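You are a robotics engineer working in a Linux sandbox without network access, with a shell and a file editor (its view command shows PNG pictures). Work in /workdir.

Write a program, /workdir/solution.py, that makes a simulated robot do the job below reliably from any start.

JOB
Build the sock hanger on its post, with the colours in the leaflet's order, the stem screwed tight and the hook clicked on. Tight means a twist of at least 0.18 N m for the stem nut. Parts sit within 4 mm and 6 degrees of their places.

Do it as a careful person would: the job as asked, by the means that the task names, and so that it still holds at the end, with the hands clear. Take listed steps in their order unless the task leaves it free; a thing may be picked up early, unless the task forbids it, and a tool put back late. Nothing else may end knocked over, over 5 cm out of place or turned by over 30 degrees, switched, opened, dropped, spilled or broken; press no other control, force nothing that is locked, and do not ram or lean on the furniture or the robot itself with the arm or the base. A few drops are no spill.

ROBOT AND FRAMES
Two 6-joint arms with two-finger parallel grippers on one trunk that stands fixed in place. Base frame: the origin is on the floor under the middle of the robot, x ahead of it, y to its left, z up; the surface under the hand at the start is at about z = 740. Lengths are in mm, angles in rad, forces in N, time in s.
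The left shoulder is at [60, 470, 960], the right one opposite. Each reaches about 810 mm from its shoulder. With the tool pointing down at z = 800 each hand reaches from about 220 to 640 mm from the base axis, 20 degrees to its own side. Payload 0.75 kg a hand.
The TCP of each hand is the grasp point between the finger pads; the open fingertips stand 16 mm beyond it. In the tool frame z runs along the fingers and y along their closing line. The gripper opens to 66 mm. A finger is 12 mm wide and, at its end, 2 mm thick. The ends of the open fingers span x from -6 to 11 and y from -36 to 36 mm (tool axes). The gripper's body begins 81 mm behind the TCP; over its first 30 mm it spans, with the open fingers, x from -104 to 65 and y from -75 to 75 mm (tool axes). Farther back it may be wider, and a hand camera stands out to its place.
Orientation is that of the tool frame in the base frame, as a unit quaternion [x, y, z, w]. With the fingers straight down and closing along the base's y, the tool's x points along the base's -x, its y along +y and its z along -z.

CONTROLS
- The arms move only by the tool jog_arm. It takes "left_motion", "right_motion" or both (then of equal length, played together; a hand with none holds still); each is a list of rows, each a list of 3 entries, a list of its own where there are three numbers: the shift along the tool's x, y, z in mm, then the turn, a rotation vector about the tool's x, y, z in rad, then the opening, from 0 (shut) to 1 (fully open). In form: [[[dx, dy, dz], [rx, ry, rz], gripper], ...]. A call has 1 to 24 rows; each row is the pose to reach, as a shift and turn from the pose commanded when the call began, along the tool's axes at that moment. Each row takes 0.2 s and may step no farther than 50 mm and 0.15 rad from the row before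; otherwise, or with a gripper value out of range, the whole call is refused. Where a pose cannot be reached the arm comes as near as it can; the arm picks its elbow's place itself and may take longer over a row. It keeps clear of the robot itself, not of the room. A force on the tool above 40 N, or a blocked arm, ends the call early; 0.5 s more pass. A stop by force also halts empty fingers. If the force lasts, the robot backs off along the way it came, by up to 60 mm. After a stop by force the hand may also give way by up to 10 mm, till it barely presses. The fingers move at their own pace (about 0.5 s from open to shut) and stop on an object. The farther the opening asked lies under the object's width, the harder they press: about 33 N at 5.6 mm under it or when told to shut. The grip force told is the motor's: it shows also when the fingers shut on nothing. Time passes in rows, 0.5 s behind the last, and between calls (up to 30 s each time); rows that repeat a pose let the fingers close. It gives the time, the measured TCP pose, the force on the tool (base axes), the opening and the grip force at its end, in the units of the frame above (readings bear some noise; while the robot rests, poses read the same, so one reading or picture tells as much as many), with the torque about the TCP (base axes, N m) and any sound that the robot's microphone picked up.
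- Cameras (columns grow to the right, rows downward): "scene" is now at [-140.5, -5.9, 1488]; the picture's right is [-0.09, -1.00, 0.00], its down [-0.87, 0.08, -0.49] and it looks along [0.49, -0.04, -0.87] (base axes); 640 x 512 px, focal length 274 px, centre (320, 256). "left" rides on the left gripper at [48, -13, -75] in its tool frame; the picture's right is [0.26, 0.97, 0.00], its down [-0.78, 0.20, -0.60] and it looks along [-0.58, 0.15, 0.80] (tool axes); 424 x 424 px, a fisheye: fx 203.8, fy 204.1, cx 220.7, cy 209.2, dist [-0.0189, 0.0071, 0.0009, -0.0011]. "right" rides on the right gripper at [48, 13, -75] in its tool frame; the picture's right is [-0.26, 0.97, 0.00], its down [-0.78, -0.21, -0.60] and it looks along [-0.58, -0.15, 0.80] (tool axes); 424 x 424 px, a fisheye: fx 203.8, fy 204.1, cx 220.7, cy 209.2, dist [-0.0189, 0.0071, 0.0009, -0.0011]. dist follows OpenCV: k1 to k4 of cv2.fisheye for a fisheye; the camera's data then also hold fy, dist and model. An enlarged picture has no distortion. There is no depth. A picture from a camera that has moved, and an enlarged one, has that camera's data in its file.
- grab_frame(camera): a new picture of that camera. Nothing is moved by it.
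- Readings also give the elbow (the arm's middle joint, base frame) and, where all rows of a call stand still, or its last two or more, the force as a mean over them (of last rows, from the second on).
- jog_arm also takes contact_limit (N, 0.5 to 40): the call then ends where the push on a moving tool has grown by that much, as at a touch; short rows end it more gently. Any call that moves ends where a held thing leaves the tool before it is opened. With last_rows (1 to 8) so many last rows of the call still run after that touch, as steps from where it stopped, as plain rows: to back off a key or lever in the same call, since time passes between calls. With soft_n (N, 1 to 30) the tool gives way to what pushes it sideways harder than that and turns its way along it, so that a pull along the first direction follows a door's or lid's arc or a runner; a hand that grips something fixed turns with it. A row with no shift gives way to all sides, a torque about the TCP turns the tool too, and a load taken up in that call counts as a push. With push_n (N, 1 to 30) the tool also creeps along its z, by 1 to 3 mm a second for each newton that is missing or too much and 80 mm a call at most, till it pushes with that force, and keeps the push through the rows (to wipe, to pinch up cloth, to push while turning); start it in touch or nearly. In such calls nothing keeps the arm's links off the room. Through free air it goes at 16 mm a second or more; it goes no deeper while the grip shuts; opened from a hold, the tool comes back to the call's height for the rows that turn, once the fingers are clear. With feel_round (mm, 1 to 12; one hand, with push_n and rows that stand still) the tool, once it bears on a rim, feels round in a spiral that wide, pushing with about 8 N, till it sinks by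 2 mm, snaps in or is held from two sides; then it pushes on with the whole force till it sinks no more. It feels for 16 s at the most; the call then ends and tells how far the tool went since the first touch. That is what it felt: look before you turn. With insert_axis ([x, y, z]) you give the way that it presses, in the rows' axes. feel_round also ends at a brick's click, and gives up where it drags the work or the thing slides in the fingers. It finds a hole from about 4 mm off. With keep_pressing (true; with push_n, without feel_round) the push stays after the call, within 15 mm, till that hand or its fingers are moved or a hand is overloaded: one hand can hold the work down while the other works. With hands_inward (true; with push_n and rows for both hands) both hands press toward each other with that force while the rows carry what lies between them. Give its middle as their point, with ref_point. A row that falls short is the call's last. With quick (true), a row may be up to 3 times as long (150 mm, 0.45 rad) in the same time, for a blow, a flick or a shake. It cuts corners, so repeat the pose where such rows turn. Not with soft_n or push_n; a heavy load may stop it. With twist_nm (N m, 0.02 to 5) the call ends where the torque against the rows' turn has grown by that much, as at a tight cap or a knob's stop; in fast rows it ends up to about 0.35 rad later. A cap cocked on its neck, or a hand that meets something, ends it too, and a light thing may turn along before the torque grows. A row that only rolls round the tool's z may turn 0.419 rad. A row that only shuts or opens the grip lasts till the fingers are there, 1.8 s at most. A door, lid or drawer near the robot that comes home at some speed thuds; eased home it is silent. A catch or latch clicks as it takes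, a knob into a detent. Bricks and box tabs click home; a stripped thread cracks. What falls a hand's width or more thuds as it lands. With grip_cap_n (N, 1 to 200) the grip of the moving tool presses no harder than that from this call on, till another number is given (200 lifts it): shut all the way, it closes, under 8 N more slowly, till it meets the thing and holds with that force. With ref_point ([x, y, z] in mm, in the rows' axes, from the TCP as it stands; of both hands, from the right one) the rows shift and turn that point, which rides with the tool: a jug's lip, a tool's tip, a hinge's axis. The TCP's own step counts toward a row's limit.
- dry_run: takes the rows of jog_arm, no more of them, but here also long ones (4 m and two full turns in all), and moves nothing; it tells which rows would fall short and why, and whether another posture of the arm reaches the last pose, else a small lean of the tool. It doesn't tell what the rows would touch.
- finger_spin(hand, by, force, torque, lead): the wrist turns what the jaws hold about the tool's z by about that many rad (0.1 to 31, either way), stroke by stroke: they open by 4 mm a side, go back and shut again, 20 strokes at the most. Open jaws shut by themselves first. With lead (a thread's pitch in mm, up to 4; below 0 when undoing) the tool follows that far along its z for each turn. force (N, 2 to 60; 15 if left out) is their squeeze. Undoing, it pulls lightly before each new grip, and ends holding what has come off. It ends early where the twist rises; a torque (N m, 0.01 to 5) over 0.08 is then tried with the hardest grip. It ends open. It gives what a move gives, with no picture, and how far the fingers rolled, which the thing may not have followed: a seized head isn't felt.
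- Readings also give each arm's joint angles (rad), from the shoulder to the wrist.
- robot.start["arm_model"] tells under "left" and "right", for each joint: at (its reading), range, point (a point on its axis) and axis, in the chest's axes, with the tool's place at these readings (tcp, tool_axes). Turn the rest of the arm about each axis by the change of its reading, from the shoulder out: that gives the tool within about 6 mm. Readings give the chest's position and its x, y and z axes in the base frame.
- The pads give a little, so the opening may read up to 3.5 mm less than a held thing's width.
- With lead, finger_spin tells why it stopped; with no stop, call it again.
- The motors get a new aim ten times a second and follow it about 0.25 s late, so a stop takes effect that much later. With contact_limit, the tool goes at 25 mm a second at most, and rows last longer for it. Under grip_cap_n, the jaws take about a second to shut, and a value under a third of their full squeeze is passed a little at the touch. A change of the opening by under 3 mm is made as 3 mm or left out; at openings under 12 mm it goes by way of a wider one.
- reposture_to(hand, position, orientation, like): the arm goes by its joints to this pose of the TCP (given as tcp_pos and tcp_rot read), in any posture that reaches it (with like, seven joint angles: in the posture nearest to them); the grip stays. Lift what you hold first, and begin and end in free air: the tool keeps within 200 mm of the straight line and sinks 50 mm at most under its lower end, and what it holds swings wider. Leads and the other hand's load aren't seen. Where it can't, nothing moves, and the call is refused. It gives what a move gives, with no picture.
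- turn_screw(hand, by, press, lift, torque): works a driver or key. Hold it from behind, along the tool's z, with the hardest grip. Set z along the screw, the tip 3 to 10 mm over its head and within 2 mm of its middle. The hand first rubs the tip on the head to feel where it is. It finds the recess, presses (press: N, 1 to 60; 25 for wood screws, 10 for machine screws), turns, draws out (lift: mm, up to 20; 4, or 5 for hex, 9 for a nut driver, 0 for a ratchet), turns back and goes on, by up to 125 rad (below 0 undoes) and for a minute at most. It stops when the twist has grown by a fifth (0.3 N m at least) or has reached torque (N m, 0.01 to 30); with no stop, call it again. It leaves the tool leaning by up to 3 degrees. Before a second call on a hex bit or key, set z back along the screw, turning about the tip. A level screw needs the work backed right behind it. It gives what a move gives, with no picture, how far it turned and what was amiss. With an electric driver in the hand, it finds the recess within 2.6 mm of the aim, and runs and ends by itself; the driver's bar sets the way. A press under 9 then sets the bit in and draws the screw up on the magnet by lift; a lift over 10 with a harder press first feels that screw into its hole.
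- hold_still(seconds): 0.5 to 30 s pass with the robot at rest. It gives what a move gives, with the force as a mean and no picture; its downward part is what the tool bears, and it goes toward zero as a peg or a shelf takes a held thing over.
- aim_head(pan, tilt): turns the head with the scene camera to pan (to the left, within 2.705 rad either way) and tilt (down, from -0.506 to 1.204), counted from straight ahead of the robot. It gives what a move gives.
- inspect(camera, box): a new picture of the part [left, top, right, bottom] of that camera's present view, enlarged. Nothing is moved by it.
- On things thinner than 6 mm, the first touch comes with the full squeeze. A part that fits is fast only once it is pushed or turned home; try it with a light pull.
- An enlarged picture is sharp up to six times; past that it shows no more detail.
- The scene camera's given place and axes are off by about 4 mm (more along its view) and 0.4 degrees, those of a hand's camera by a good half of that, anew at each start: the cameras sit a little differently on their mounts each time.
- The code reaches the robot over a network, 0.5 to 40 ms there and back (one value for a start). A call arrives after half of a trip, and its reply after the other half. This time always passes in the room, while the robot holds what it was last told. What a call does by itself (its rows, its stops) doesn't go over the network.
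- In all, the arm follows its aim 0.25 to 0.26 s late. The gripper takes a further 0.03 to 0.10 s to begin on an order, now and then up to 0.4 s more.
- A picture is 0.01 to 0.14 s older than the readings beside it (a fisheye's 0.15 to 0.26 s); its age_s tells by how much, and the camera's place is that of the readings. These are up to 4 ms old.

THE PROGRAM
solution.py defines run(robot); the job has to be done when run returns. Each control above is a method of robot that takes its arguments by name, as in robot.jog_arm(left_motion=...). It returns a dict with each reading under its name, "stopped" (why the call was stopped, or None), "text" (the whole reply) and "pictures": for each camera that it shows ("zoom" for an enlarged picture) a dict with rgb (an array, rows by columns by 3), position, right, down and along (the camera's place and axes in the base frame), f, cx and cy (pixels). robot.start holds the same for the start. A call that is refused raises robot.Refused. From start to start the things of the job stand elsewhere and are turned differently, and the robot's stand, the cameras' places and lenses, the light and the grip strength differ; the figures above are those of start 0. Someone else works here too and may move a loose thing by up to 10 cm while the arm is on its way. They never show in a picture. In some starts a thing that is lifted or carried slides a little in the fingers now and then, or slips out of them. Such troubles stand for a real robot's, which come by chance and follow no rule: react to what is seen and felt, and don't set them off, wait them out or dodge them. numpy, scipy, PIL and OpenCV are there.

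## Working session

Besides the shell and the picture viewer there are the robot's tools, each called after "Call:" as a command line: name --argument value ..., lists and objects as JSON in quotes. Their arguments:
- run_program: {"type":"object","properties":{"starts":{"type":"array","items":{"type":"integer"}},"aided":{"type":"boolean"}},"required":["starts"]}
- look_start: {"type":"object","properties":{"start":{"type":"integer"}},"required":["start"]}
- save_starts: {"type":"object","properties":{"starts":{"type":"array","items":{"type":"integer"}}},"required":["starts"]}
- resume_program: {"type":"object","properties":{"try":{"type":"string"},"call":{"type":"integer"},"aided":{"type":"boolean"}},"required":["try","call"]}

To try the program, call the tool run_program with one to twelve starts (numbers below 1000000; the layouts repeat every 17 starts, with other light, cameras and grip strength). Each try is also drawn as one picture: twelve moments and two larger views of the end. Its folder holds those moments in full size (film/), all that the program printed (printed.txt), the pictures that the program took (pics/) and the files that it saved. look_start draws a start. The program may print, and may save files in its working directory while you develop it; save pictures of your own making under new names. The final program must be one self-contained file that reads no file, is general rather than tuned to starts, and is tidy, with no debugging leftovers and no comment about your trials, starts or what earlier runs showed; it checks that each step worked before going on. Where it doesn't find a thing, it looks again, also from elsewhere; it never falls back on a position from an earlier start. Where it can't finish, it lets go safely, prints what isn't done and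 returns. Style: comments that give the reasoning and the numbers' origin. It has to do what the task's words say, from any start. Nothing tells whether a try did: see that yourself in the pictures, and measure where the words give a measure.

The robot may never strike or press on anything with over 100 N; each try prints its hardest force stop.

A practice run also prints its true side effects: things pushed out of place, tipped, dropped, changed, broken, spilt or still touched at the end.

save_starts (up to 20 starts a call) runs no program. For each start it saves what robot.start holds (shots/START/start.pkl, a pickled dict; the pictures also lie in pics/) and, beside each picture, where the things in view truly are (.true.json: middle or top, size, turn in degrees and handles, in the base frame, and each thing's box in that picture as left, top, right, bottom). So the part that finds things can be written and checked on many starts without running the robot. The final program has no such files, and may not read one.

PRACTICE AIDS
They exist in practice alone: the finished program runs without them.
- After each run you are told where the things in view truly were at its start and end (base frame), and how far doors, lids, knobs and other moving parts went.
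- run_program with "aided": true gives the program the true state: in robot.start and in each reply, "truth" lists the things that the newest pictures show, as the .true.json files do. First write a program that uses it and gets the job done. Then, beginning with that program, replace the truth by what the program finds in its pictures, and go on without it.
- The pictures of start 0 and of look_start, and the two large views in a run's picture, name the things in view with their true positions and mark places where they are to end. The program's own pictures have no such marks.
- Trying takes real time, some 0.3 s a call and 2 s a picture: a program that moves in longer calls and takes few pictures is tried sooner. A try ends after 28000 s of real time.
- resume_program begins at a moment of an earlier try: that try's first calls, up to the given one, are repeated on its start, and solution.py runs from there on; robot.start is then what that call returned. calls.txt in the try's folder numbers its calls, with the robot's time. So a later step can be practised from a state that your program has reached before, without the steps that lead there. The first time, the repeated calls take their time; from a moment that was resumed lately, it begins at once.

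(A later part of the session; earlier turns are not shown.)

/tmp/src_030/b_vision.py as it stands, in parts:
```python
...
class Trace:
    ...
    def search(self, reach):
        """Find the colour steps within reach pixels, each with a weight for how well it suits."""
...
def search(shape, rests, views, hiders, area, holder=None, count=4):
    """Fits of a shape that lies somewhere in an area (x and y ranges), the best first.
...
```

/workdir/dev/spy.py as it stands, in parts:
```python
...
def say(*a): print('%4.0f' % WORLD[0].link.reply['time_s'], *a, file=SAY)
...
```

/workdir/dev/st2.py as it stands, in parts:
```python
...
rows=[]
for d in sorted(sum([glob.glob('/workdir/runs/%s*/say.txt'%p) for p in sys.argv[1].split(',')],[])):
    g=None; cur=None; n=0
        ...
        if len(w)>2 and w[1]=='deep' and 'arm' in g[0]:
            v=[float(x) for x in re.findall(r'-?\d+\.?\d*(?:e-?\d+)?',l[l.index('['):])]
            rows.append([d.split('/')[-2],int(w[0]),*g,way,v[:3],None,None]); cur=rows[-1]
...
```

```bash
cd /workdir && sed -n 1,72p runs/036_start349/say.txt | cut -c1-190; awk '$1>=790 && $1<=1175' runs/036_start349/say.txt | cut -c1-170 | head -80
```

```text
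   8 tips left 0.70 [ 2.41 -1.96  0.54] mm [ 0.01 -0.04  0.01] deg
  26 cal left 0.81 [-7.02 -4.79  1.46] mm [ 0.54 -1.98 -1.59] deg
  30 cal left 0.79 [-2.16 -0.29 -0.61] mm [-0.06  0.42 -0.11] deg
  34 cal left 0.80 [1.39 0.   0.01] mm [ 0.31  0.06 -0.  ] deg
  37 cal left 0.80 [0.53 0.13 0.62] mm [-0.09 -0.2  -0.02] deg
  40 cal left 0.81 [-0.25 -0.03 -0.19] mm [ 0.08  0.19 -0.05] deg
  44 tips right 0.76 [ 3.36 -0.46 -2.68] mm [ 0.06 -0.04 -0.1 ] deg
  48 cal right 0.79 [ 9.77  6.41 -2.58] mm [-2.11 -1.49  0.84] deg
  52 cal right 0.81 [ 0.86 -0.25  0.96] mm [ 0.18 -0.3  -0.12] deg
  57 cal right 0.79 [ 0.5  -0.26 -0.55] mm [-0.41  0.36  0.12] deg
  61 cal right 0.78 [-0.6   0.03  0.29] mm [-0.01  0.12 -0.04] deg
  64 cal right 0.79 [-0.53  0.35  0.14] mm [-0.1   0.08  0.07] deg
  69 plan blue peg arm right [3,9/+0t] 1.4 
  76 sight blue peg arm 2 0.80 [2.1  0.98 0.23] mm [0.28 0.38 0.02] deg
  82 close right width 10.9 [ 0.95 -1.52  0.57] mm [ 0.1   0.11 -0.23] deg
  84   rack 1254 0.94 -0.02 [1.1, 0.7, -0.7]
  86 way 0 [0.82 1.02 1.13 1.18 1.3  1.51 1.62]
  90 watch 345 15
 101 measure [0.79 0.79 0.8  0.72] [164 125 409 388] tool [ 0.02  0.39 -0.83] mm [-0.19 -0.41  0.05] deg part [ 0.45 -2.    0.13] mm [-0.81  0.09 -0.5 ] deg
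 107 measure [0.76 0.8  0.79 0.7 ] [157 127 399 369] tool [-0.05  0.24  0.46] mm [-0.42 -0.16 -0.05] deg part [-0.12 -0.47 -0.34] mm [ 0.29  0.37 -0.12] deg
 120 watch 255 15
 128 measure2 [0.71 0.25 0.7  0.74] [130 206 363 378] tool [-3.53  1.14 -0.91] mm [-0.23  0.22  0.87] deg part [-0.38  1.01 -0.09] mm [0.61 0.23 0.45] deg
 128 slid 0.41 106 [  6.24  -3.44 -10.09] mm [-0.01  0.03 -0.32] deg
 128 measure2 [0.78 0.26 0.71 0.74] [113 117 363 377] tool [-1.72 -4.14 -7.08] mm [0.22 0.62 0.86] deg part [ 0.32 -2.04 -2.9 ] mm [-0.4   0.29  0.21] deg
 128 watch 315 15
 146 measure2 [0.78 0.73 0.68 0.75] [129  97 372 379] tool [-1.67  0.59 -1.19] mm [-0.16  0.67  0.92] deg part [-0.29  0.88 -0.36] mm [0.79 0.33 0.5 ] deg
 151   corner [ 3.91  2.99 -3.44] mm [0. 0. 0.] deg
 153   corner [-0.36 -0.94 -6.29] mm [0. 0. 0.] deg
 157   corner [ -0.4   -2.71 -13.18] mm [0. 0. 0.] deg
 158   corner [ -0.15  -2.62 -17.17] mm [0. 0. 0.] deg
 158   deep [-0.33 -2.67  4.74] mm [-0.72  0.12 -0.43] deg
 159 measure [0.77 0.77 0.77 0.76] [121  72 374 354] tool [ 2.44 -0.31  0.83] mm [ 0.69 -0.22  0.54] deg part [ 0.37 -0.66  0.94] mm [-0.9  -1.2  -0.24] deg
 166 measure [0.74 0.79 0.8  0.75] [106 107 389 347] tool [-0.26 -0.52  0.31] mm [ 0.17 -0.35 -0.25] deg part [ 0.25 -0.31  0.35] mm [ 1.7  -0.96  0.25] deg
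 166   seated blue peg arm True [0.3  0.25 0.36] mm [0.96 1.71 0.23] deg
 166 plan blue peg arm left [3,9/-40t] 1.9 
 177 sight blue peg arm 2 0.80 [-0.53 -2.75 -2.89] mm [ 0.06 -0.31  0.28] deg
 184 close left width 10.9 [ 0.66 -0.02  0.68] mm [ 0.    0.23 -0.1 ] deg
 186   rack 913 0.93 -0.06 [7.0, -4.7, -3.5]
 188 way 4 [1.04 1.09 1.3  1.36 1.43 1.48 1.84 1.89]
 196 watch 0 15
 207 measure [0.65 0.78 0.8  0.7 ] [ 62  97 272 331] tool [ 1.13 -1.47  0.77] mm [-0.1  -0.37  1.36] deg part [-1.8   2.02  2.16] mm [ 0.1  -0.38  0.75] deg
 211 measure [0.69 0.77 0.8  0.69] [ 68  97 270 306] tool [-0.35  0.26 -0.06] mm [ 0.05 -0.06  0.06] deg part [ 0.09 -0.48 -0.15] mm [-0.16  0.12 -0.01] deg
 211 watch 75 45
 221 measure2 [0.76 0.76 0.68 0.79] [101  76 306 346] tool [ 0.21  0.86 -2.24] mm [-0.02  0.15 -0.57] deg part [ 0.17  0.19 -0.96] mm [-0.3   0.06 -0.26] deg
 227   corner [ 3.1   0.69 -6.85] mm [0. 0. 0.] deg
 228   corner [ 1.77  0.66 -7.74] mm [0. 0. 0.] deg
 232   corner [  1.82  -1.12 -11.86] mm [0. 0. 0.] deg
 233   corner [  1.97  -0.98 -15.1 ] mm [0. 0. 0.] deg
 233   deep [1.66 1.07 6.86] mm [ 0.39 -0.04 -0.25] deg
 234 measure [0.71 0.7  0.79 0.78] [ 68  70 285 351] tool [ 1.29 -0.94  2.19] mm [-0.1   0.11 -1.14] deg part [-0.49 -0.34  0.35] mm [0.22 0.38 0.49] deg
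 242 measure [0.75 0.62 0.77 0.79] [ 96 136 333 356] tool [0.27 0.07 0.6 ] mm [ 0.19 -0.1  -0.45] deg part [-0.02  0.01  0.34] mm [-1.99  0.13  0.47] deg
 242   seated blue peg arm True [0.02 0.02 0.34] mm [0.13 1.99 0.49] deg
 242 plan green peg arm right [10,9/+5o] 2.9 
 249 sight green peg arm 2 0.79 [-1.16  0.39 -2.93] mm [-0.03 -0.31 -0.02] deg
 255 close right width 10.9 [-0.21  0.46 -0.17] mm [-0.1  -0.04 -0.16] deg
 257   rack 851 0.94 0.14 [-3.5, -2.9, -2.5]
 259 way 0 [1.95 2.15 2.75]
 266 watch 255 15
 274 measure [0.63 0.75 0.32 0.72] [ 69 147  22 310] tool [3.05 1.12 4.79] mm [-5.82 -0.52 -0.18] deg part [-2.07  0.53  0.8 ] mm [2.13 2.15 1.25] deg
 281 measure [0.64 0.75 0.16 0.7 ] [ 80 143  37 285] tool [ 2.71  5.95 -1.13] mm [-3.06 -1.14 -2.79] deg part [-1.8   0.09  2.78] mm [2.69 2.62 1.93] deg
 291 watch 345 15
 302 measure2 [0.75 0.44 0.69 0.69] [158  87 292 251] tool [-3.41 -7.71 -5.35] mm [ 2.39 -2.2   0.98] deg part [ 1.26 -0.63 -1.83] mm [ 0.69 -0.52  0.38] deg
 302 slid 0.23 74 [16.36  4.54  1.85] mm [ 0.06 23.28  0.73] deg
 302 measure2 [0.22 0.24 0.66 0.69] [ 83  90 310 254] tool [10.39 -5.93  5.35] mm [1.75 3.8  0.57] deg part [-4.44  3.9   1.72] mm [11.65 12.22  3.51] deg
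 319 watch 285 45
 324 measure2 [0.68 0.75 0.56 0.73] [169  70 292 302] tool [-3.21 -8.89 -5.99] mm [ 3.05 -1.62 -2.69] deg part [ 1.27 -0.65 -2.05] mm [ 0.88 -0.31 -0.85] deg
 329   corner [ 4.35  2.24 -4.21] mm [0. 0. 0.] deg
 331   corner [ 1.89 -1.3  -5.55] mm [0. 0. 0.] deg
 335   corner [ 1.38 -0.87 -4.06] mm [0. 0. 0.] deg
 336   corner [ 1.57 -0.23 -4.56] mm [0. 0. 0.] deg
 336   deep [ 1.56 -0.77 17.44] mm [ 0.46  0.43 -0.9 ] deg
 338 measure [0.65 0.35 0.2  0.78] [ 75 116   8 285] tool [-0.32 -0.9   8.97] mm [ 4.52  0.7  -4.6 ] deg part [-1.15  4.46 -1.77] mm [ 2.76 -0.04  1.16] deg
 793 measure2 [0.71 0.74 0.71 0.27] [151 118 221 212] tool [-2.14 -0.29 -2.77] mm [-1.9   1.26  0.82] deg part [-0.71  0.01 -1.09] mm [-0.72  0.46  0.27] deg
 793 slid 0.75 112 [ 3.51  1.84 -5.94] mm [ 2.86 -6.71 -3.62] deg
 793 measure2 [0.73 0.73 0.71 0.25] [143 118 220 211] tool [ 1.09 -3.13 -5.35] mm [-1.51  2.8   0.8 ] deg part [-2.07  1.31 -2.19] mm [2.75 4.63 1.4 ] deg
 793 watch 105 45
 814 measure2 [0.74 0.73 0.71 0.77] [157 118 222 264] tool [-0.45  6.15 -5.93] mm [-0.42 -0.11  0.46] deg part [-1.72  2.71 -2.82] mm [1.01 1.01 0.48] deg
 821 measure [0.71 0.75 0.75 0.77] [ 95 103 164 262] tool [ 0.45 -6.78  6.25] mm [ 0.59 -0.   -0.63] deg part [ 1.31 -1.89  3.01] mm [-0.29 -0.88  0.03] deg
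 830 watch 345 15
 839 measure2 [0.73 0.78 0.77 0.69] [110 150 261 157] tool [-0.39 -0.21 -0.36] mm [-0.17  0.02 -0.59] deg part [ 0.78 -0.76 -0.27] mm [-0.92 -0.86 -0.47] deg
 846 measure [0.7  0.78 0.71 0.64] [ 91 138 150 157] tool [0.08 0.48 0.2 ] mm [ 0.42 -0.02  0.62] deg part [-1.11  0.69  0.99] mm [0.6  0.68 0.4 ] deg
 846 watch 45 15
 858 measure2 [0.77 0.76 0.63 0.57] [140 110 159 237] tool [ 2.09  0.75 -1.61] mm [-0.3   0.45  0.41] deg part [ 0.16  0.12 -0.85] mm [0.32 0.51 0.26] deg
 864   corner [ 1.84  4.51 -4.05] mm [0. 0. 0.] deg
 866   corner [-3.56  0.36 -7.39] mm [0. 0. 0.] deg
 870   corner [-3.05  0.51 -8.18] mm [0. 0. 0.] deg
 871   corner [ -2.85   1.22 -10.74] mm [0. 0. 0.] deg
 871   deep [ 3.05 -1.16 11.18] mm [ 0.45 -0.28  0.34] deg
 872 measure [0.73 0.73 0.57 0.59] [ 89  90  71 197] tool [ 0.9  -2.44  1.47] mm [ 1.97  5.25 -0.76] deg part [-0.27 -1.21  0.07] mm [-1.75  0.14  0.23] deg
 880 measure [0.63 0.78 0.73 0.58] [117 113 132 181] tool [-2.88  1.64  1.61] mm [-1.55 -5.57  0.3 ] deg part [ 0.45  0.43 -4.34] mm [ 0.95 -2.21 -0.32] deg
 880   seated green peg arm True [ 0.06 -0.45  0.12] mm [-2.23  0.89 -0.32] deg
 880 plan yellow peg arm right [3,9/+15o] 2.5 
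 892 sight yellow peg arm 2 0.75 [ 0.64 -1.32 -0.18] mm [ 0.08 -0.11  0.09] deg
 897 close right width 10.9 [0.08 0.51 0.2 ] mm [-0.13 -0.14  0.26] deg
 899   rack 933 0.81 0.37 [0.1, 0.2, 2.0]
 900 way 1 [1.69 1.92 1.95 2.49]
 909 watch 270 15
 914 measure [0.73 0.78 0.24 0.71] [ 87 118  24 215] tool [0.53 6.28 1.22] mm [-3.36 -0.26  0.58] deg part [-0.34 -2.66  3.69] mm [-0.04  0.15 -0.25] deg
 921 measure [0.72 0.75 0.1  0.68] [ 94 117  35 181] tool [0.5  4.8  5.21] mm [ 0.22 -0.14 -0.01] deg part [-0.08  0.26 -3.57] mm [-1.3   0.2  -0.03] deg
 921 watch 330 15
 932 measure2 [0.77 0.79 0.67 0.74] [125 138 196 202] tool [-0.1  -9.21 -3.81] mm [ 3.14  0.11 -0.33] deg part [-0.12  0.11 -0.93] mm [ 0.78 -0.18 -0.19] deg
 938 measure [0.71 0.76 0.28 0.73] [ 88 111  19 216] tool [ 1.52  1.24 -4.35] mm [-1.65  0.51 -6.47] deg part [-2.04 -1.71  5.17] mm [-0.79  3.65  1.64] deg
 938 watch 255 15
 951 measure2 [0.78 0.78 0.72 0.62] [116 127 204 158] tool [-0.66  0.   -1.09] mm [ 1.4  -1.33  4.  ] deg part [ 1.3   0.29 -0.42] mm [ 0.32 -2.84  0.9 ] deg
 954   corner [ 5.44  2.46 -2.35] mm [0. 0. 0.] deg
 957   corner [ 0.88 -5.68  0.34] mm [0. 0. 0.] deg
 960   corner [ 0.2  -8.41  0.51] mm [0. 0. 0.] deg
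 962   corner [ 0.53 -8.35  0.3 ] mm [0. 0. 0.] deg
 962   deep [ 0.5  -8.38 22.17] mm [-0.72  0.54 -0.35] deg
 963 measure [0.65 0.75 0.61 0.67] [ 90  96  47 160] tool [-1.76 -1.98  1.88] mm [1.87 0.81 1.64] deg part [ 0.7   0.93 -2.06] mm [ 0.19 -1.16 -1.7 ] deg
 967 way 5 [1.8  2.05 2.06 2.6 ]
 975 watch 270 15
 981 measure [0.73 0.69 0.2  0.73] [ 88 107  19 199] tool [ 0.67 14.5   2.94] mm [ 0.14 -0.49  1.38] deg part [ 0.57 -0.18  0.26] mm [ 0.55 -0.16 -0.27] deg
 988 measure [0.75 0.67 0.13 0.71] [ 90 105  20 172] tool [-0.35  8.04  5.29] mm [-0.88  1.03 -0.66] deg part [ 0.02 -1.05 -2.33] mm [-1.33 -0.24 -0.3 ] deg
 988 watch 330 15
1003 measure2 [0.69 0.75 0.66 0.73] [127 163 190 215] tool [ -0.2  -17.04  -5.02] mm [1.94 0.05 0.84] deg part [ 0.22 -1.57 -3.56] mm [0.1  0.05 0.22] deg
1010 measure [0.73 0.69 0.55 0.73] [ 84 162  23 224] tool [ 1.63 -2.6  -1.16] mm [ 1.22 -1.59  1.15] deg part [-0.5   1.6   2.47] mm [-0.08  0.62 -0.23] deg
1010 watch 255 15
1029 measure2 [0.62 0.73 0.7  0.64] [217 123 226 160] tool [-0.65  0.25 -0.28] mm [-1.    0.01 -0.75] deg part [-0.99 -0.21 -0.16] mm [-0.3   1.07 -0.43] deg
1035   corner [ 3.99  5.73 -2.35] mm [0. 0. 0.] deg
1037   corner [ 6.14  3.23 -2.1 ] mm [0. 0. 0.] deg
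1040   corner [-1.06 -1.96 -1.99] mm [0. 0. 0.] deg
1042   corner [ -1.13  -1.34 -12.81] mm [0. 0. 0.] deg
1042   deep [-0.86  1.42  8.98] mm [0.69 1.23 0.69] deg
1044 measure [0.65 0.68 0.22 0.6 ] [ 78  94  28 112] tool [5.57 8.14 7.79] mm [-2.22 -3.5   1.72] deg part [-0.79  0.69 -2.24] mm [0.24 0.91 0.85] deg
1047 way 5 [1.69 1.89 2.   2.49]
1056 watch 270 15
1061 measure [0.73 0.72 0.21 0.72] [ 84 108   9 196] tool [ 2.04 13.42  1.98] mm [-1.78 -2.08  1.4 ] deg part [ 0.4  -0.2   7.35] mm [-0.42 -0.62 -0.36] deg
1068 measure [0.74 0.72 0.15 0.71] [ 89 101  15 165] tool [-0.82  5.25  0.17] mm [-1.03 -0.04 -1.32] deg part [-0.05 -0.14  2.1 ] mm [-0.51  0.43 -0.13] deg
1068 watch 330 15
1083 measure2 [0.66 0.77 0.68 0.74] [116  88 179 209] tool [ -0.24 -14.37  -3.62] mm [ 3.99 -0.04  1.23] deg part [ 0.34 -0.72 -2.77] mm [ 0.97 -0.05  0.38] deg
1090 measure [0.74 0.76 0.53 0.73] [ 93 121  20 217] tool [-0.14 -2.01  0.17] mm [-0.27  2.12  1.01] deg part [ 1.54  1.31 -0.77] mm [ 0.43 -2.94  0.11] deg
1090 watch 255 15
1109 measure2 [0.67 0.71 0.72 0.65] [149 121 210 139] tool [-0.33  0.26  0.31] mm [ 0.12 -0.06 -0.76] deg part [-0.48  0.07  0.14] mm [ 0.07  0.62 -0.38] deg
1115   corner [ 4.79  4.89 -1.29] mm [0. 0. 0.] deg
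1117   corner [ 5.59  3.71 -1.11] mm [0. 0. 0.] deg
1121   corner [ 0.06 -0.22 -8.32] mm [0. 0. 0.] deg
1122   corner [ -0.04   0.26 -15.42] mm [0. 0. 0.] deg
1122   deep [ 0.23 -0.07  6.4 ] mm [0.35 1.26 0.52] deg
1123 measure [0.73 0.63 0.27 0.57] [ 91  86  25 105] tool [6.26 5.99 2.58] mm [-3.69  2.04  0.09] deg part [0.86 0.61 0.95] mm [ 0.2  -2.72 -0.38] deg
1127 way 7 [1.47 1.51 1.63 2.23 2.23]
1135 watch 270 15
1140 measure [0.72 0.58 0.34 0.11] [ 91 106  31 142] tool [ -1.33  11.52 -10.57] mm [ 0.21 -0.88  5.07] deg part [ 3.36 -0.17 -2.45] mm [ 0.05 -4.98  0.8 ] deg
1140 slid 0.31 129 [-3.51  1.28  9.25] mm [0.6  3.28 0.34] deg
1140 measure [0.72 0.58 0.4  0.15] [ 82 107  38 140] tool [ 0.47  8.86 -7.34] mm [-3.15  1.01  2.56] deg part [2.06 2.65 1.78] mm [ 1.98 -4.62  0.51] deg
1140 watch 330 15
1155 measure [0.7  0.37 0.41 0.17] [ 91  63  24 221] tool [ 1.19  7.89 -4.07] mm [ 2.67 -2.03 -0.89] deg part [5.16 1.57 8.49] mm [ 2.34 -5.03  1.1 ] deg
1155 slid 0.49 106 [-1.61 -0.32  2.8 ] mm [ 0.97  4.18 -0.08] deg
1155 measure [0.7  0.31 0.41 0.13] [ 91  87  26 220] tool [ 1.14  7.92 -4.38] mm [ 2.05 -1.24 -0.33] deg part [3.22 1.71 9.31] mm [ 2.15 -1.61  0.61] deg
1155 watch 255 15
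1170 measure [0.71 0.49 0.49 0.06] [ 94 115  33 148] tool [ 0.46  7.62 -6.2 ] mm [-3.81  1.49  1.8 ] deg part [7.04 1.2  1.27] mm [ 1.69 -8.87  0.86] deg
1170 slid 0.34 89 [11.78  0.65  8.53] mm [1.4  4.9  0.37] deg
```

```bash
cd /workdir && cat src/e_world.py; cat dev/showm.py
```

```text
# ---------------------------------------------------------------------------
# The things in the room, and ways between them
# ---------------------------------------------------------------------------

class Thing:
    def __init__(self, name, shape, T=None, rests=(), grasps=None):
        self.name, self.shape, self.rests, self.grasps = name, shape, rests, grasps
        self.T = T                            # where it stands; None in a hand or while lost
        self.held = None                      # its pose in the tool frame, while a hand has it
        self.plan = None                      # the plan by which it was last gripped
        self.racked = shape is RACK or rests is RACK_RESTS    # a piece of a rack, or an arm still in one
        self.mounted = False


def clearance(P, pad, obstacles, most=30.0):
    """For each set of points in P, how far it stays from the obstacles beyond each point's pad."""
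    flat, pad = np.array(P.reshape(-1, 3).T, np.float32, order="C"), np.broadcast_to(pad, P.shape[:-1]).ravel()
    far, reach = np.full(len(pad), float(most)), most + pad.max(initial=0)
    for shape, T in obstacles:
        corners, back = apply(T, shape.corners), np.float32(inv(T))
        low, high = np.float32([corners.min(0) - reach, corners.max(0) + reach])[..., None]
        near = np.nonzero(((flat > low) & (flat < high)).all(0))[0]
        if len(near):
            far[near] = np.minimum(far[near], shape.distance(back[:3, :3] @ flat[:, near] + back[:3, 3:], reach) - pad[near])
    return far.reshape(P.shape[:-1]).min(-1)


def gripper_clearance(tools, width, obstacles):
    """The farther a point is from the TCP, the less surely it is placed: its pad is 4 % of that."""
    skin = gripper_shape(round(width)).skin
    return clearance(apply(tools, skin), 0.04 * np.linalg.norm(skin, axis=1), obstacles)


def hand_clearance(hand, tools, width, obstacles, load=None):
    """The clearance of gripper, forearm and a load (shape, pose in the tool frame) at these poses."""
    elbows = joint_frames(hand.side, inverse(hand.side, tools))[1]
    least = np.minimum(gripper_clearance(tools, width, obstacles),
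                       clearance(apply(elbows, np.outer(np.linspace(0, FOREARM, 9), EZ)), 52, obstacles))
    if load is not None:
        least = np.minimum(least, clearance(apply(tools @ load[1], load[0].skin), 0, obstacles))
    return least


def arm_bodies(hand, T, width):
    """The hand's gripper and forearm as obstacles, with the tool at T."""
    return [(gripper_shape(round(width)), T), (FOREARM_SHAPE, joint_frames(hand.side, inverse(hand.side, T))[1])]


def raised(hand, T, height):
    """T lifted, and drawn in towards the shoulder as far as it takes to keep it in reach."""
    T = shift(z=height) @ T
    w = T[:3, 3] - WRIST_TO_TCP * T[:3, 2] - shoulder(hand.side)
    most = np.sqrt(max(598 ** 2 - w[2] ** 2, 0))
    return shift(*-polar(max(0.0, norm(w[:2]) - most) * min(1, height / 30), heading(w))) @ T


class World:
    def __init__(self, robot):
        self.link = Link(robot)
        self.hands = [Hand(self.link, "left"), Hand(self.link, "right")]
        self.head, self.head_fix = View(robot.start["pictures"]["scene"]), np.eye(4)
        self.things = [Thing("furniture", FURNITURE, np.eye(4))]
        self.hub = self.add("hub", HUB, rests=HUB_RESTS)
        self.arms = [self.add(f"{colour} peg arm", ARMS[colour], rests=RACK_RESTS, grasps=ARM_GRASPS)
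                     for colour in 2 * COLOURS]
        self.disc = self.add("disc", DISC, rests=DISC_RESTS, grasps=DISC_GRASPS)
        self.nut = self.add("stem nut", NUT, rests=NUT_RESTS, grasps=NUT_GRASPS)
        self.hook = self.add("hook", HOOK, rests=HOOK_RESTS, grasps=HOOK_GRASPS)
        self.parts = [*self.arms, self.disc, self.nut, self.hook]
        self.post, self.leaflet = self.add("post", POST), self.add("leaflet", LEAFLET)
        self.racks = [self.add("rack", RACK) for _ in self.arms]
        self.board = self.add("board", BOARD, rests=BOARD_RESTS)

    def add(self, *description, **more):
        self.things.append(Thing(*description, **more))
        return self.things[-1]

    def rack_at(self, T):
        """The pieces of the rack that has a slot at T, and the arms in it. Its slots span 132 mm."""
        return [thing for thing in self.things
                if thing.racked and thing.T is not None and norm(gap(T, thing.T)[:3]) < 150]

    def move(self, thing, T):
        """Note a thing's new place. With an arm in a rack go that rack and its other arms."""
        old = thing.T
        for other in self.rack_at(old) if thing.racked and old is not None else []:
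            other.T = nudged(other.T, gap(old, T) * [1, 1, 1, 0, 0, 1], old[:3, 3])
        thing.T = T
        if thing.racked and T is not None:
            self.racks[self.arms.index(thing)].T = T @ rot_y(-DROOP)

    def look(self, points, margin):
        """An enlarged picture from the head that holds these points."""
        view = self.link.enlarge("scene", self.head.project(apply(inv(self.head_fix), points)), margin, 85)
        view.camera = self.head_fix @ view.camera
        return view

    def other(self, hand):
        return self.hands[hand is self.hands[0]]

    def holder(self, thing):
        return next((hand for hand in self.hands if hand.load is thing), None)

    def standing(self, *but):
        return [(thing.shape, thing.T) for thing in self.things if thing.T is not None and thing not in but]

    def bodies(self, hand):
        """A hand with its load, as it is now."""
        load = [(hand.load.shape, hand.at @ hand.load.held)] if hand.load else []
        return arm_bodies(hand, hand.at, hand.width) + load

    def route(self, hand, target, margin=14.0):
        """Joint angles to target: up, across and down, as low as keeps the margin. None if blocked."""
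        obstacles = self.standing() + self.bodies(self.other(hand))
        load = hand.load and (hand.load.shape, hand.load.held)
        width = max(hand.width, hand.opening)
        ends = np.array([hand.at, target])
        at_ends = np.minimum(hand_clearance(hand, ends, width, obstacles, load), margin) - 1.5

        def free(path):
            """Near either end it needs no more clearance than that end has."""
            fine = np.vstack([path, (path[1:] + path[:-1]) / 2])
            tools = hand.pose_at(fine)
            away = np.linalg.norm(tools[:, None, :3, 3] - ends[:, :3, 3], axis=2)
            need = np.minimum((at_ends + 0.15 * np.maximum(away - 30, 0)).min(1), margin)
            return (hand_clearance(hand, tools, width, obstacles, load) >= need).all()

        def climb(T, q, slant):
            """The ever longer ways up from T, and whether something stood in the way of the next."""
            ways = [q[None]]
            for height in (30, 60, 90, 120, 160, 210):
                step = hand.joints_for(raised(hand, shift(*slant * min(height, 60)) @ T, height))
                if joint_room(step) < min(joint_room(q), 0) - 0.03 or np.abs(step - ways[-1][-1]).max() > 0.7:
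                    break
                if not free(np.array([ways[-1][-1], step])):
                    return ways, True
                ways.append(np.vstack([ways[-1], step]))
            return ways, False

        rises = []
        for T, q in zip(ends, (hand.joints, hand.joints_for(target))):
            ways, blocked = climb(T, q, np.zeros(3))
            if blocked:
                ways = max([ways] + [climb(T, q, polar(0.5, a))[0] for a in np.arange(8) * 45 * DEG], key=len)
            rises.append(ways)
        for up, down in sorted(itertools.product(*rises), key=lambda pair: len(pair[0]) + len(pair[1])):
            across = np.vstack([up[-1], hand.swing(up[-1], down[-1])])
            path = np.vstack([up[1:], across[1:], down[-2::-1]])
            if free(across) and not hand.barred(path):
                return path
        return None

    def go(self, hand, target):
        """Move a hand through free air. The other hand, if it is empty, gets out of the way."""
        hand.leave()
        mate = self.other(hand)
        ahead, load = np.array([target, target @ shift(z=55)]), hand.load and (hand.load.shape, hand.load.held)
        if mate.load is None and hand_clearance(hand, ahead, hand.opening, self.bodies(mate), load).min() < 25:
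            self.park(mate)
        path = self.route(hand, target)
        for blocker in (mate, hand) if mate.load is None else (hand,):
            if path is None:
                self.park(blocker)
                path = self.route(hand, target)
        if path is None:
            raise Trouble(f"no free way for the {hand.name} hand")
        hand.follow(path)

    def park(self, hand):
        """Beside the work and above everything, where the hand hides nothing from the head."""
        hand.leave()
        target = tool_at([330, -480 * hand.side, 1000], 0, 0)
        if norm(gap(hand.at, target)[:3]) > 20:
            path = self.route(hand, target)
            path = self.route(hand, target, 3.0) if path is None else path
            if path is None:
                raise Trouble(f"the {hand.name} hand is hemmed in")
            hand.follow(path)
exec(open('/workdir/dev/base.py').read())
# showm.py run slice [scale cols]: measure views with the fitted edges
def shape_of(n): return ARMS[n.split()[0]] if 'peg arm' in n else {'hub':HUB,'disc':DISC,'stem nut':NUT,'hook':HOOK,'post':POST,'rack':RACK,'board':BOARD,'leaflet':LEAFLET,'furniture':FURNITURE}[n]
if __name__=='__main__':
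  L=load(sys.argv[1]); E=[(i,e) for i,e in enumerate(L) if e['tag']=='measure']; print(len(E)); ims=[]
  for i,e in (eval('E[%s]'%sys.argv[2]) if ':' in sys.argv[2] else [E[int(k)] for k in sys.argv[2].split(',')]):
    v=unpack(e['view']); x=e['x']; c=e['centre']; ride=x[e['k']]
    items=[(shape_of(e['name']),nudged(e['part'],x[0]*e.get('held',1)+x[2]-ride,c))]+[(shape_of(n),nudged(T,-ride,c)) for n,T in e['things'] if n in e['refs']]
    hid=[(gripper_shape(round(e['widths'][0])),nudged(e['own'],x[0]-ride,c)),(gripper_shape(round(e['widths'][1])),nudged(e['mate'],x[1]-ride,c))]+[(shape_of(n),nudged(T,-ride,c)) for n,T in e['things'][1:] if T is not None and n not in e['refs']]
    im=v.rgb.astype(np.uint8)[:,:,::-1].copy(); im=cv2.resize(im,None,fx=1.5,fy=1.5,interpolation=cv2.INTER_CUBIC)
    for b,(S,T) in enumerate(items):
        t=Trace(S,T,v,hid+items[:b]+items[b+1:])
        for (u,w),k in zip((t.uv+0.5)*1.5-0.5,t.kind): cv2.circle(im,(int(u*16),int(w*16)),12,[(255,0,0),(0,0,255),(0,255,0)][k],-1,cv2.LINE_AA,4)
    ims.append(label(im,str(i)))
  sheet(ims,int(sys.argv[4]) if len(sys.argv)>4 else 2,sc=float(sys.argv[3]) if len(sys.argv)>3 else 1)
```

```bash
cd /workdir && export OMP_NUM_THREADS=1 OPENBLAS_NUM_THREADS=1; grep " measure" runs/036_start349/say.txt | awk '{printf "%d:%s ", (NR-1)*2, $1}' | cut -c1-900; echo; python3 dev/showm.py 036_start349 24,25,27,30,31,34,35,37,39,41,43,45 0.45 4
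```

```text
0:101 2:107 4:128 6:128 8:146 10:159 12:166 14:207 16:211 18:221 20:234 22:242 24:274 26:281 28:302 30:302 32:324 34:338 36:338 38:355 40:384 42:391 44:412 46:412 48:434 50:501 52:508 54:530 56:530 58:550 60:628 62:636 64:658 66:664 68:680 70:693 72:693 74:703 76:723 78:732 80:772 82:780 84:793 86:793 88:814 90:821 92:839 94:846 96:858 98:872 100:880 102:914 104:921 106:932 108:938 110:951 112:963 114:981 116:988 118:1003 120:1010 122:1029 124:1044 126:1061 128:1068 130:1083 132:1090 134:1109 136:1123 138:1140 140:1140 142:1155 144:1155 146:1170 148:1170 150:1195 152:1195 154:1208 156:1214 158:1226 160:1233 162:1245 164:1245 166:1258 168:1390 170:1390 172:1405 174:1411 176:1426 178:1446 180:1446 182:1463 184:1470 186:1489 188:1489 190:1552 192:1552 194:1577 196:1577 198:1583 200:1583 202:1591 204:1591 

206
```

View /workdir/pics/m.png

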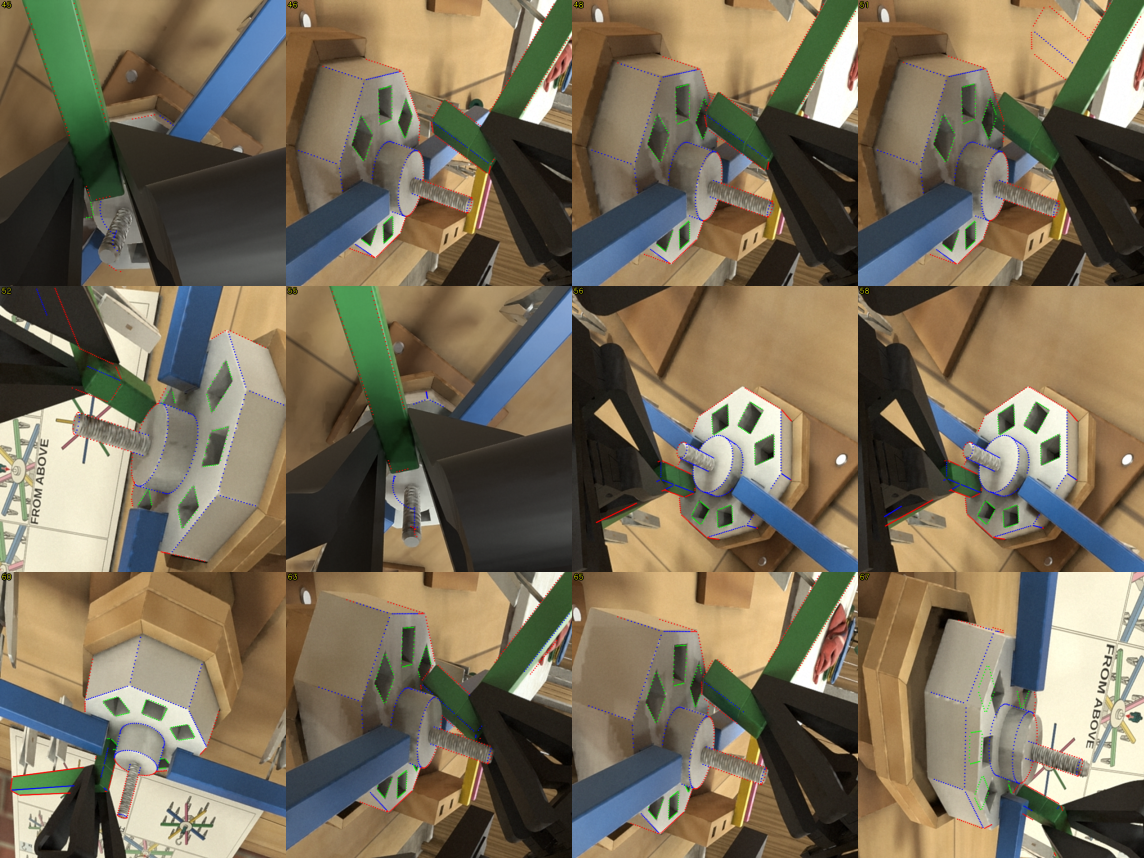

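```bash
cd /workdir && sed -n '/^class Trace/,$p' src/b_vision.py
```

```text
class Trace:
    """The shape's visible edge points in one view, and the picture's edges across each of them."""

    def __init__(self, shape, T, view, hiders):
        eye = view.camera[:3, 3]
        P, across, kind = shape.edges(apply(inv(T), eye))
        W = apply(T, P)
        keep = view.inside(view.project(W)) & (apply(inv(view.camera), W)[:, 2] > 15)
        for other, at in list(hiders) + view.hiders:
            keep &= ~other.blocks(apply(inv(at), eye), apply(inv(at), W), other.halo)
        self.view, self.colour = view, shape.colour
        self.P, self.kind, W, across = P[keep], kind[keep], W[keep], across[keep] @ T[:3, :3].T
        self.uv = view.project(W)
        along = unit(view.project(W + 0.1 * unit(np.cross(across, W - eye))) - self.uv)
        self.normal = along[:, ::-1] * [1, -1]
        self.normal *= np.sign(((view.project(W + 0.1 * across) - self.uv) * self.normal).sum(1))[:, None]
        self.along = along
        # Blur and sheen make an outline swell or shrink: by this many pixels, likely within 0.25 mm.
        self.swell, self.swell_size = 0.0, 0.25 * view.f / max(norm(T[:3, 3] - eye), 1)

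    def search(self, reach):
        """Find the colour steps within reach pixels, each with a weight for how well it suits."""
        s = np.arange(-reach - 4, reach + 5)
        line = self.uv[:, None] + s[:, None] * self.normal[:, None]
        rgb = sum(sample(self.view.smooth, line + k * self.along[:, None]) for k in (-2, 0, 2)) / 3
        step = (rgb[:, 2:] - rgb[:, :-2]) / 2
        strength = np.linalg.norm(step, axis=2)
        before, at, after = strength[:, 2:-4], strength[:, 3:-3], strength[:, 4:-2]
        peak = (at >= before) & (at > after)
        self.offset = s[4:-4] + 0.5 * (before - after) / np.minimum(before - 2 * at + after, -1e-6) * peak
        contrast = at / (np.linalg.norm(rgb[:, 4:-4], axis=2) + 30)
        like = sample(self.view.likeness(self.colour), line)
        inner, outer = like[:, 1:-7], like[:, 7:-1]
        kind = self.kind[:, None]
        suits = np.where(kind == OUTLINE, inner * (1 - 0.8 * outer),
                         np.where(kind == HOLE, outer * (step[:, 3:-3].sum(2) > 0), 0.6 * inner * outer))
        full = np.where(kind == CREASE, 0.012, 0.025)     # contrast per pixel of a clear edge
        self.weight = peak * suits * contrast ** 2 / (contrast ** 2 + full ** 2)

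    def residuals(self, T, sigma, centre):
        """Per point: how far its edge lies off, how sure that is, and the effect of a nudge of T."""
        camera = self.view.camera
        W = apply(T, self.P)
        Q = apply(inv(camera), W)
        moved = ((self.view.project(W) - self.uv) * self.normal).sum(1)
        off = self.offset - (moved + self.swell * (self.kind == OUTLINE))[:, None]
        w = self.weight * np.exp(-0.5 * (off / sigma) ** 2)
        total = w.sum(1)
        slope = np.c_[self.normal, -(self.normal * Q[:, :2]).sum(1) / Q[:, 2]] * self.view.f / Q[:, 2:]
        slope = slope @ camera[:3, :3].T
        return ((w * off).sum(1) / (total + 1e-9), total / (total + 0.2),
                np.c_[slope, np.cross(W - centre, slope)])

    def best_shifts(self, reach, count):
        """The picture shifts, up to reach pixels, that lay the most edge points on fitting edges."""
        k = 3                                             # a third of the size is fine enough here
        small = lambda image: cv2.resize(image, None, fx=1 / k, fy=1 / k, interpolation=cv2.INTER_AREA)
        like = small(self.view.likeness(self.colour))
        light = np.log(small(self.view.smooth).mean(2) + 10)
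        n = int(reach / k) + 1
        slopes = [[np.pad(g, n + 1) for g in np.gradient(cv2.GaussianBlur(image, (0, 0), 1.0))[::-1]]
                  for image in (like, light)]
        like = np.pad(cv2.dilate(like, np.ones((3, 3))), n + 1)
        score = np.zeros((2 * n + 1, 2 * n + 1))
        for (u, v), (nu, nv), kind in zip(((self.uv - 1) / k).round().astype(int) + 1, self.normal, self.kind):
            part = np.s_[v:v + 2 * n + 1, u:u + 2 * n + 1]
            gu, gv = slopes[int(kind != OUTLINE)]
            rise = gu[part] * nu + gv[part] * nv
            if kind == OUTLINE:
                score += np.clip(-rise / 0.15, -0.3, 1)
            elif kind == HOLE:
                score += np.clip(rise / 0.10, -0.3, 1) * like[part]
            else:
                score += 0.2 * np.clip(np.abs(rise) / 0.03, 0, 1) * like[part]
        v, u = np.nonzero(score == cv2.dilate(score, np.ones((5, 5))))
        order = np.argsort(-score[v, u])[:count]
        return [k * np.array([u[i] - n, v[i] - n], float) for i in order]


def spread(mm, deg, T=np.eye(4), centre=None):
    """The covariance of a nudge about a centre, from standard deviations along and about T's axes."""
    B = np.kron(np.eye(2), T[:3, :3])
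    if centre is not None:
        B[:3, 3:] = np.cross(B[3:, 3:].T, centre - T[:3, 3]).T
    return B @ np.diag(np.r_[np.broadcast_to(mm, 3), np.broadcast_to(deg, 3) * DEG] ** 2.0) @ B.T


def adjust(bodies, hiders, views, covs, centre, start=None, sigmas=(8, 4, 2, 1.2)):
    """Find the nudges about a centre that lay the bodies' edges on the pictures' edges.

    There is one unknown nudge for each covariance in covs. Bodies and hiders are (shape, pose,
    mix) and views (view, mix), where mix tells which of the nudges move that thing. The window
    in which edges count narrows from round to round. Returns the nudges and, by body and
    view, the share of the edge points that fit and their number.
    """
    n, prior = len(covs), np.linalg.inv(block_diag(*covs))
    x = np.zeros((n, 6)) if start is None else np.array(start, float)
    for sigma in sigmas:
        traces = []
        for v, (view, riding) in enumerate(views):
            things = [(shape, nudged(T, np.subtract(mix, riding) @ x, centre)) for shape, T, mix in bodies + hiders]
            for b, (shape, T, mix) in enumerate(bodies):
                trace = Trace(*things[b], view, things[:b] + things[b + 1:])
                if len(trace.P) > 5:
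                    trace.search(int(3 * sigma) + 2)
                    traces.append((b, v, trace, T, np.subtract(mix, riding)))
        shares, counts = np.zeros((2, len(bodies), len(views)))
        for _ in range(5):
            # Each trace's swell is one more unknown.
            H = block_diag(prior, np.diag([trace.swell_size ** -2 for _, _, trace, _, _ in traces]))
            g = -H @ np.r_[x.ravel(), [trace.swell for _, _, trace, _, _ in traces]]
            for k, (b, v, trace, T, mix) in enumerate(traces):
                off, sure, J = trace.residuals(nudged(T, mix @ x, centre), sigma, centre)
                outline = trace.kind == OUTLINE
                J = np.c_[np.kron(mix[None], J), np.outer(outline, np.eye(len(traces))[k])]
                # Errors along an edge go together: a view counts as some 40 independent points.
                w = sure * min(1.0, 40 / len(off)) / (0.5 * sigma) ** 2
                H += J.T @ (J * w[:, None])
                g += J.T @ (w * off)
                counts[b, v] = (trace.kind != CREASE).sum()
                shares[b, v] = sure[trace.kind != CREASE].sum() / (counts[b, v] + 5)
            step = np.linalg.solve(H, g)
            x = x + step[:6 * n].reshape(n, 6)
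            for (_, _, trace, _, _), change in zip(traces, step[6 * n:]):
                trace.swell = np.clip(trace.swell + change, -2.5 * trace.swell_size, 2.5 * trace.swell_size)
    return x, shares, counts


class Fit:
    """A fitted pose, the share of its edge points that lie on picture edges, and their number."""

    def __init__(self, T, score, points):
        self.T, self.score, self.points = T, score, points


def refine(shape, guess, cov, views, hiders=(), start=np.zeros(6), sigmas=(8, 4, 2, 1.2)):
    """Fit one shape to pictures; cov is how unsure the guess is.

    The first camera is taken as known, and the others to 0.4 mm and 0.15 degrees against it.
    """
    mixes = np.eye(len(views))
    x, shares, counts = adjust([(shape, guess, mixes[0])], [(s, T, 0 * mixes[0]) for s, T in hiders],
                               list(zip(views, mixes * (1 - mixes[0]))), [cov] + [spread(0.4, 0.15)] * (len(views) - 1),
                               guess[:3, 3], np.outer(mixes[0], start), sigmas)
    return Fit(nudged(guess, x[0]), float((shares * counts).sum() / max(counts.sum(), 1)), int(counts.sum()))


def locate(shape, guess, cov, views, hiders=(), reach=0.0, tries=3, sigmas=(8, 4, 2, 1.2)):
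    """Like refine, but first looks up to reach mm round the guess in the first view."""
    view, starts = views[0], [np.zeros(6)]
    trace = Trace(shape, guess, view, hiders)
    if reach and len(trace.P) > 5:
        per_px = apply(inv(view.camera) @ guess, trace.P.mean(0))[2] / view.f
        # Each shift in the picture is made by the likeliest nudge that gives it.
        across = np.c_[view.camera[:3, :2].T, np.zeros((2, 3))]
        gain = cov @ across.T @ np.linalg.inv(across @ cov @ across.T)
        starts += [gain @ s * per_px for s in trace.best_shifts(reach / per_px, tries)]
    return max((refine(shape, guess, cov, views, hiders, start, sigmas) for start in starts),
               key=lambda fit: fit.score * min(1.0, fit.points / max(1, 0.5 * len(trace.P))) ** 0.5)


def search(shape, rests, views, hiders, area, holder=None, count=4):
    """Fits of a shape that lies somewhere in an area (x and y ranges), the best first.

    rests are the ways it can lie: (pose, turns about the vertical). For each, the pictures are
    laid flat at its height and matched with its outline from above, at 2 mm a pixel. holder is a
    shape that it stands in.
    """
    grid = np.stack(np.meshgrid(*[np.arange(*ends, 2.0) for ends in area]), -1)
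    # What is hidden counts a little for the shape, which may well go on behind it.
    likes = [np.where(view.covered(hiders), np.float32(0.2), view.likeness(shape.colour)) for view in views]
    hulls, fits = shape.hulls[:shape.painted], []
    for rest, turns in rests:
        body = apply(rest, np.vstack([hull.points for hull in hulls]))
        middle = (body.min(0) + body.max(0)) / 2
        points = np.dstack([grid, np.full(grid.shape[:2], middle[2])])
        plan = np.max([sample(like, view.project(points)) * view.inside(view.project(points))
                       for view, like in zip(views, likes)], 0)
        n = int(np.linalg.norm((body - middle)[:, :2], axis=1).max() / 2) + 8
        poses, matches = [rot_z(turn) @ shift(*-middle[:2]) @ rest for turn in turns], []
        for T in poses:
            inner = np.zeros((2 * n + 1, 2 * n + 1), np.uint8)
            for hull in hulls:
                corners = (apply(T, hull.points)[:, :2] / 2 + n).round().astype(np.int32)
                cv2.fillConvexPoly(inner, cv2.convexHull(corners), 1)
            band = cv2.dilate(inner, np.ones((13, 13))) - cv2.dilate(inner, np.ones((5, 5)))
            matches.append(cv2.filter2D(plan, -1, inner / inner.sum() - 0.8 * band / band.sum(),
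                                        borderType=cv2.BORDER_CONSTANT))
        matches = np.array(matches)
        for _ in range(count):
            k, v, u = np.unravel_index(matches.argmax(), matches.shape)
            if matches[k, v, u] < 0.25:
                break
            # Near this place, only the same thing turned well away is worth another try.
            alike = np.abs(wrap(np.array(turns) - turns[k])) < 50 * DEG
            matches[alike, max(v - n // 2, 0):v + n // 2, max(u - n // 2, 0):u + n // 2] = 0
            guess = shift(*grid[v, u]) @ poses[k]
            view = min(views, key=lambda w: np.abs(w.project(points[v, u]) / w.size - 0.5).max())
            # One picture hardly tells height and tilt, so these are kept as they are in that rest.
            cov = spread([8, 8, 0.5], [0.5, 0.5, 8], shift(*points[v, u]), guess[:3, 3])
            around = hiders + ([(holder, guess)] if holder else [])
            fits.append(locate(shape, guess, cov, [view], around, 12, 1, (6, 3, 2, 1.2)))
    return sorted(fits, key=lambda fit: -fit.score)
```

```bash
cd /workdir && cat > dev/st3.py <<'EOF'
# st3.py runs: outcome of nestle
import glob,re,sys
import numpy as np
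n=0;bad=0; Z=[]
for d in sorted(sum([glob.glob('/workdir/runs/%s*/say.txt'%p) for p in sys.argv[1].split(',')],[])):
    C=[]; cur=None
    for l in open(d):
        w=l.split()
        m=re.search(r'(plan (.*?) (left|right)|pass (left|right)) (\[.*?\])',l)
        if m: g=(m.group(3) or m.group(4),m.group(5))
        if len(w)<2: continue
        if w[1]=='corner': C.append([float(x) for x in re.findall(r'-?\d+\.?\d*(?:e-?\d+)?',l[l.index('['):])][:3])
        if w[1]=='deep' and C: cur=(w[0],g,way,C); C=[]
        elif cur and w[1] in ('way','seated','TROUBLE'):
            n+=1; ok=w[1]=='seated'; bad+=not ok; Z.append(cur[3][-1][2])
            if not ok or cur[3][-1][2]>-7 or len(sys.argv)>2: print(d.split('/')[-2],*cur[:3],np.round(cur[3],1).tolist(),w[1])
            cur=None
        if w[1]=='way': way=w[2]
print(n,bad,np.percentile(Z,[5,25,50,75,95]))
EOF
python3 dev/st3.py 036; grep -B6 -A3 "hemmed" runs/036_start350/say.txt | cut -c1-170;  grep -B5 -A1 "has slid" runs/036_start344/say.txt runs/036_start35[23]/say.txt -h | cut -c1-170
```

```text
036_start349 336 ('right', '[10,9/+5o]') 0 [[4.4, 2.2, -4.2], [1.9, -1.3, -5.6], [1.4, -0.9, -4.1], [1.6, -0.2, -4.6]] way
036_start349 962 ('right', '[3,9/+15o]') 1 [[5.4, 2.5, -2.4], [0.9, -5.7, 0.3], [0.2, -8.4, 0.5], [0.5, -8.4, 0.3]] way
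036_start349 1042 ('right', '[3,9/+15o]') 5 [[4.0, 5.7, -2.4], [6.1, 3.2, -2.1], [-1.1, -2.0, -2.0], [-1.1, -1.3, -12.8]] way
036_start349 1122 ('right', '[3,9/+15o]') 5 [[4.8, 4.9, -1.3], [5.6, 3.7, -1.1], [0.1, -0.2, -8.3], [-0.0, 0.3, -15.4]] way
036_start354 533 ('right', '[3,9/+15o]') 1 [[2.4, 2.2, -4.9], [-0.2, -4.9, -3.8], [-1.1, -6.9, -3.2], [-0.3, -6.2, -3.3]] way
036_start354 664 ('left', '[3,9/-30t]') 0 [[4.5, 2.6, -5.3], [3.0, 0.5, -5.6], [1.0, -0.1, -4.5], [-3.4, -3.2, -2.9]] way
036_start356 513 ('left', '[3,9/+40t]') 1 [[6.8, 3.6, 6.5], [-1.1, -5.1, 12.8], [-4.6, -8.6, 4.2], [-3.2, -5.6, -0.5]] way
036_start356 854 ('right', '[10,9/+30t]') 1 [[4.0, 3.2, -1.2], [0.9, 3.1, -0.6], [0.8, 1.0, -0.3], [1.6, 0.4, -0.5]] seated
91 7 [-19.105 -15.72  -13.67  -11.93   -3.95 ]
 256 DRY right hand would fall short: row 4, 5, 6, 7 (row 4: the arm would meet the other arm; short by 28.0 mm and 0.0 rad; another posture of the arm reaches the last p
 256 DRY right hand would fall short: row 4, 5, 6 (row 4: the arm would meet the other arm; short by 28.0 mm and 0.0 rad; another posture of the arm reaches the last pose
 256 DRY right hand would fall short: row 4, 5, 6 (row 4: the arm would meet the other arm; short by 28.0 mm and 0.0 rad; another posture of the arm reaches the last pose
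 256 DRY right hand would fall short: row 4, 5, 6 (row 4: the arm would meet the other arm; short by 28.0 mm and 0.0 rad; another posture of the arm reaches the last pose
 256 DRY right hand would fall short: row 4, 5 (row 4: the arm would meet the other arm; short by 28.0 mm and 0.0 rad; another posture of the arm reaches the last pose)
 256 DRY right hand would fall short: row 4, 5 (row 4: the arm would meet the other arm; short by 28.0 mm and 0.0 rad; another posture of the arm reaches the last pose)
 256 TROUBLE the right hand is hemmed in 
 275 way 4 [0.81 1.01 1.01 1.08 1.28 1.28 1.61]
 277 watch 0 15
 287 measure [0.76 0.8  0.81 0.64] [ 81 165 365 333] tool [-1.18  1.13 -1.31] mm [-0.05  0.33  0.04] deg part [0.39 0.2  0.26] mm [-0.14  0.27  0.42] deg
 778 close left width 11.0 [-0.84 -0.87  0.73] mm [ 0.15 -0.08 -0.12] deg
 780   rack 660 0.96 -0.01 [4.9, -4.3, -1.6]
 782 way 4 [1.87 2.07 2.67]
 785 watch 105 15
 793 measure [0.68 0.75 0.27 0.68] [ 69 147  27 133] tool [ 5.26 -8.8  -4.96] mm [ 5.51 -1.91 -1.2 ] deg part [-3.25  2.72  8.23] mm [-1.78  3.99 -1.32] deg
 793 TROUBLE the pink peg arm has slid in the fingers 
 808 way 5 [2.45 2.65 3.25]
 809 watch 105 15
 817 measure [0.75 0.74 0.44 0.7 ] [ 67 119  28 125] tool [-1.1  -1.44 -0.64] mm [ 5.41  3.33 -0.58] deg part [ 4.77 -1.79 -5.36] mm [ 1.   -5.16  1.28] deg
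 824 measure [0.7  0.73 0.43 0.69] [ 61 146  23 127] tool [ 0.26  0.28 -0.77] mm [-5.8  -3.13 -0.44] deg part [ 0.22  0.42 -1.06] mm [ 0.95 -0.2   0.22] deg
 835 watch 0 15
 846 measure2 [0.69 0.67 0.68 0.48] [146 116 128 128] tool [-0.57 -0.64 -2.64] mm [1.1  1.15 0.16] deg part [-0.64 -0.49 -1.09] mm [-0.02  0.83 -0.13] deg
 846 TROUBLE the pink peg arm has slid in the fingers 
 877 plan pink peg arm left [10,9/+5o] 2.2 
--
1212 measure [0.7  0.68 0.7  0.74] [259 300  98 307] tool [-0.5   0.08 -0.43] mm [-0.37 -0.04 -0.05] deg part [ 0.49 -0.52  0.26] mm [ 0.02 -0.16  0.95] deg
1212 watch 285 25
1217 measure2 [0.64 0.53 0.72 0.73] [299 210 326 295] tool [-0.15 -2.48 -2.48] mm [-0.6   0.15  0.24] deg part [-0.24 -0.27 -1.15] mm [-0.22  0.55  0.07] deg
1217 slid 0.55 207 [-1.01  1.35  1.61] mm [ 0.15 -1.13 -0.34] deg
1217 measure2 [0.63 0.53 0.72 0.73] [300 212 326 295] tool [-0.34 -2.24 -1.18] mm [-0.52 -0.03  0.23] deg part [ 0.23 -0.29 -0.49] mm [-0.31 -0.48  0.07] deg
1217 TROUBLE the hook has slid in the fingers 
1235 way 20 [0.23 0.23 0.23 0.23 0.23 0.23 0.23 0.23 0.26 0.27 0.82 1.09]
--
1243 watch 270 25
1249 measure [0.58 0.76 0.68 0.78] [254 285  85 314] tool [-0.66  1.43  3.4 ] mm [ 0.61  0.18 -0.37] deg part [-0.6  -1.51  0.43] mm [-1.23  0.14 -4.91] deg
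1256 measure [0.65 0.74 0.66 0.77] [255 277  79 286] tool [ 0.93 -4.11 -4.97] mm [ 2.89  0.08 -0.81] deg part [-0.57  0.06  0.29] mm [ 0.16  0.46 -2.21] deg
1256 watch 330 45
1261 measure2 [0.75 0.72 0.77 0.71] [284 265 292 196] tool [-0.05  3.25  1.43] mm [-0.77 -0.15  0.29] deg part [0.01 0.06 0.27] mm [-3.3  -0.28  0.05] deg
1261 TROUBLE the hook has slid in the fingers 
1272 way 18 [0.23 0.23 0.23 0.23 0.23 0.23 0.35 0.36 0.82 0.91 0.93]
```

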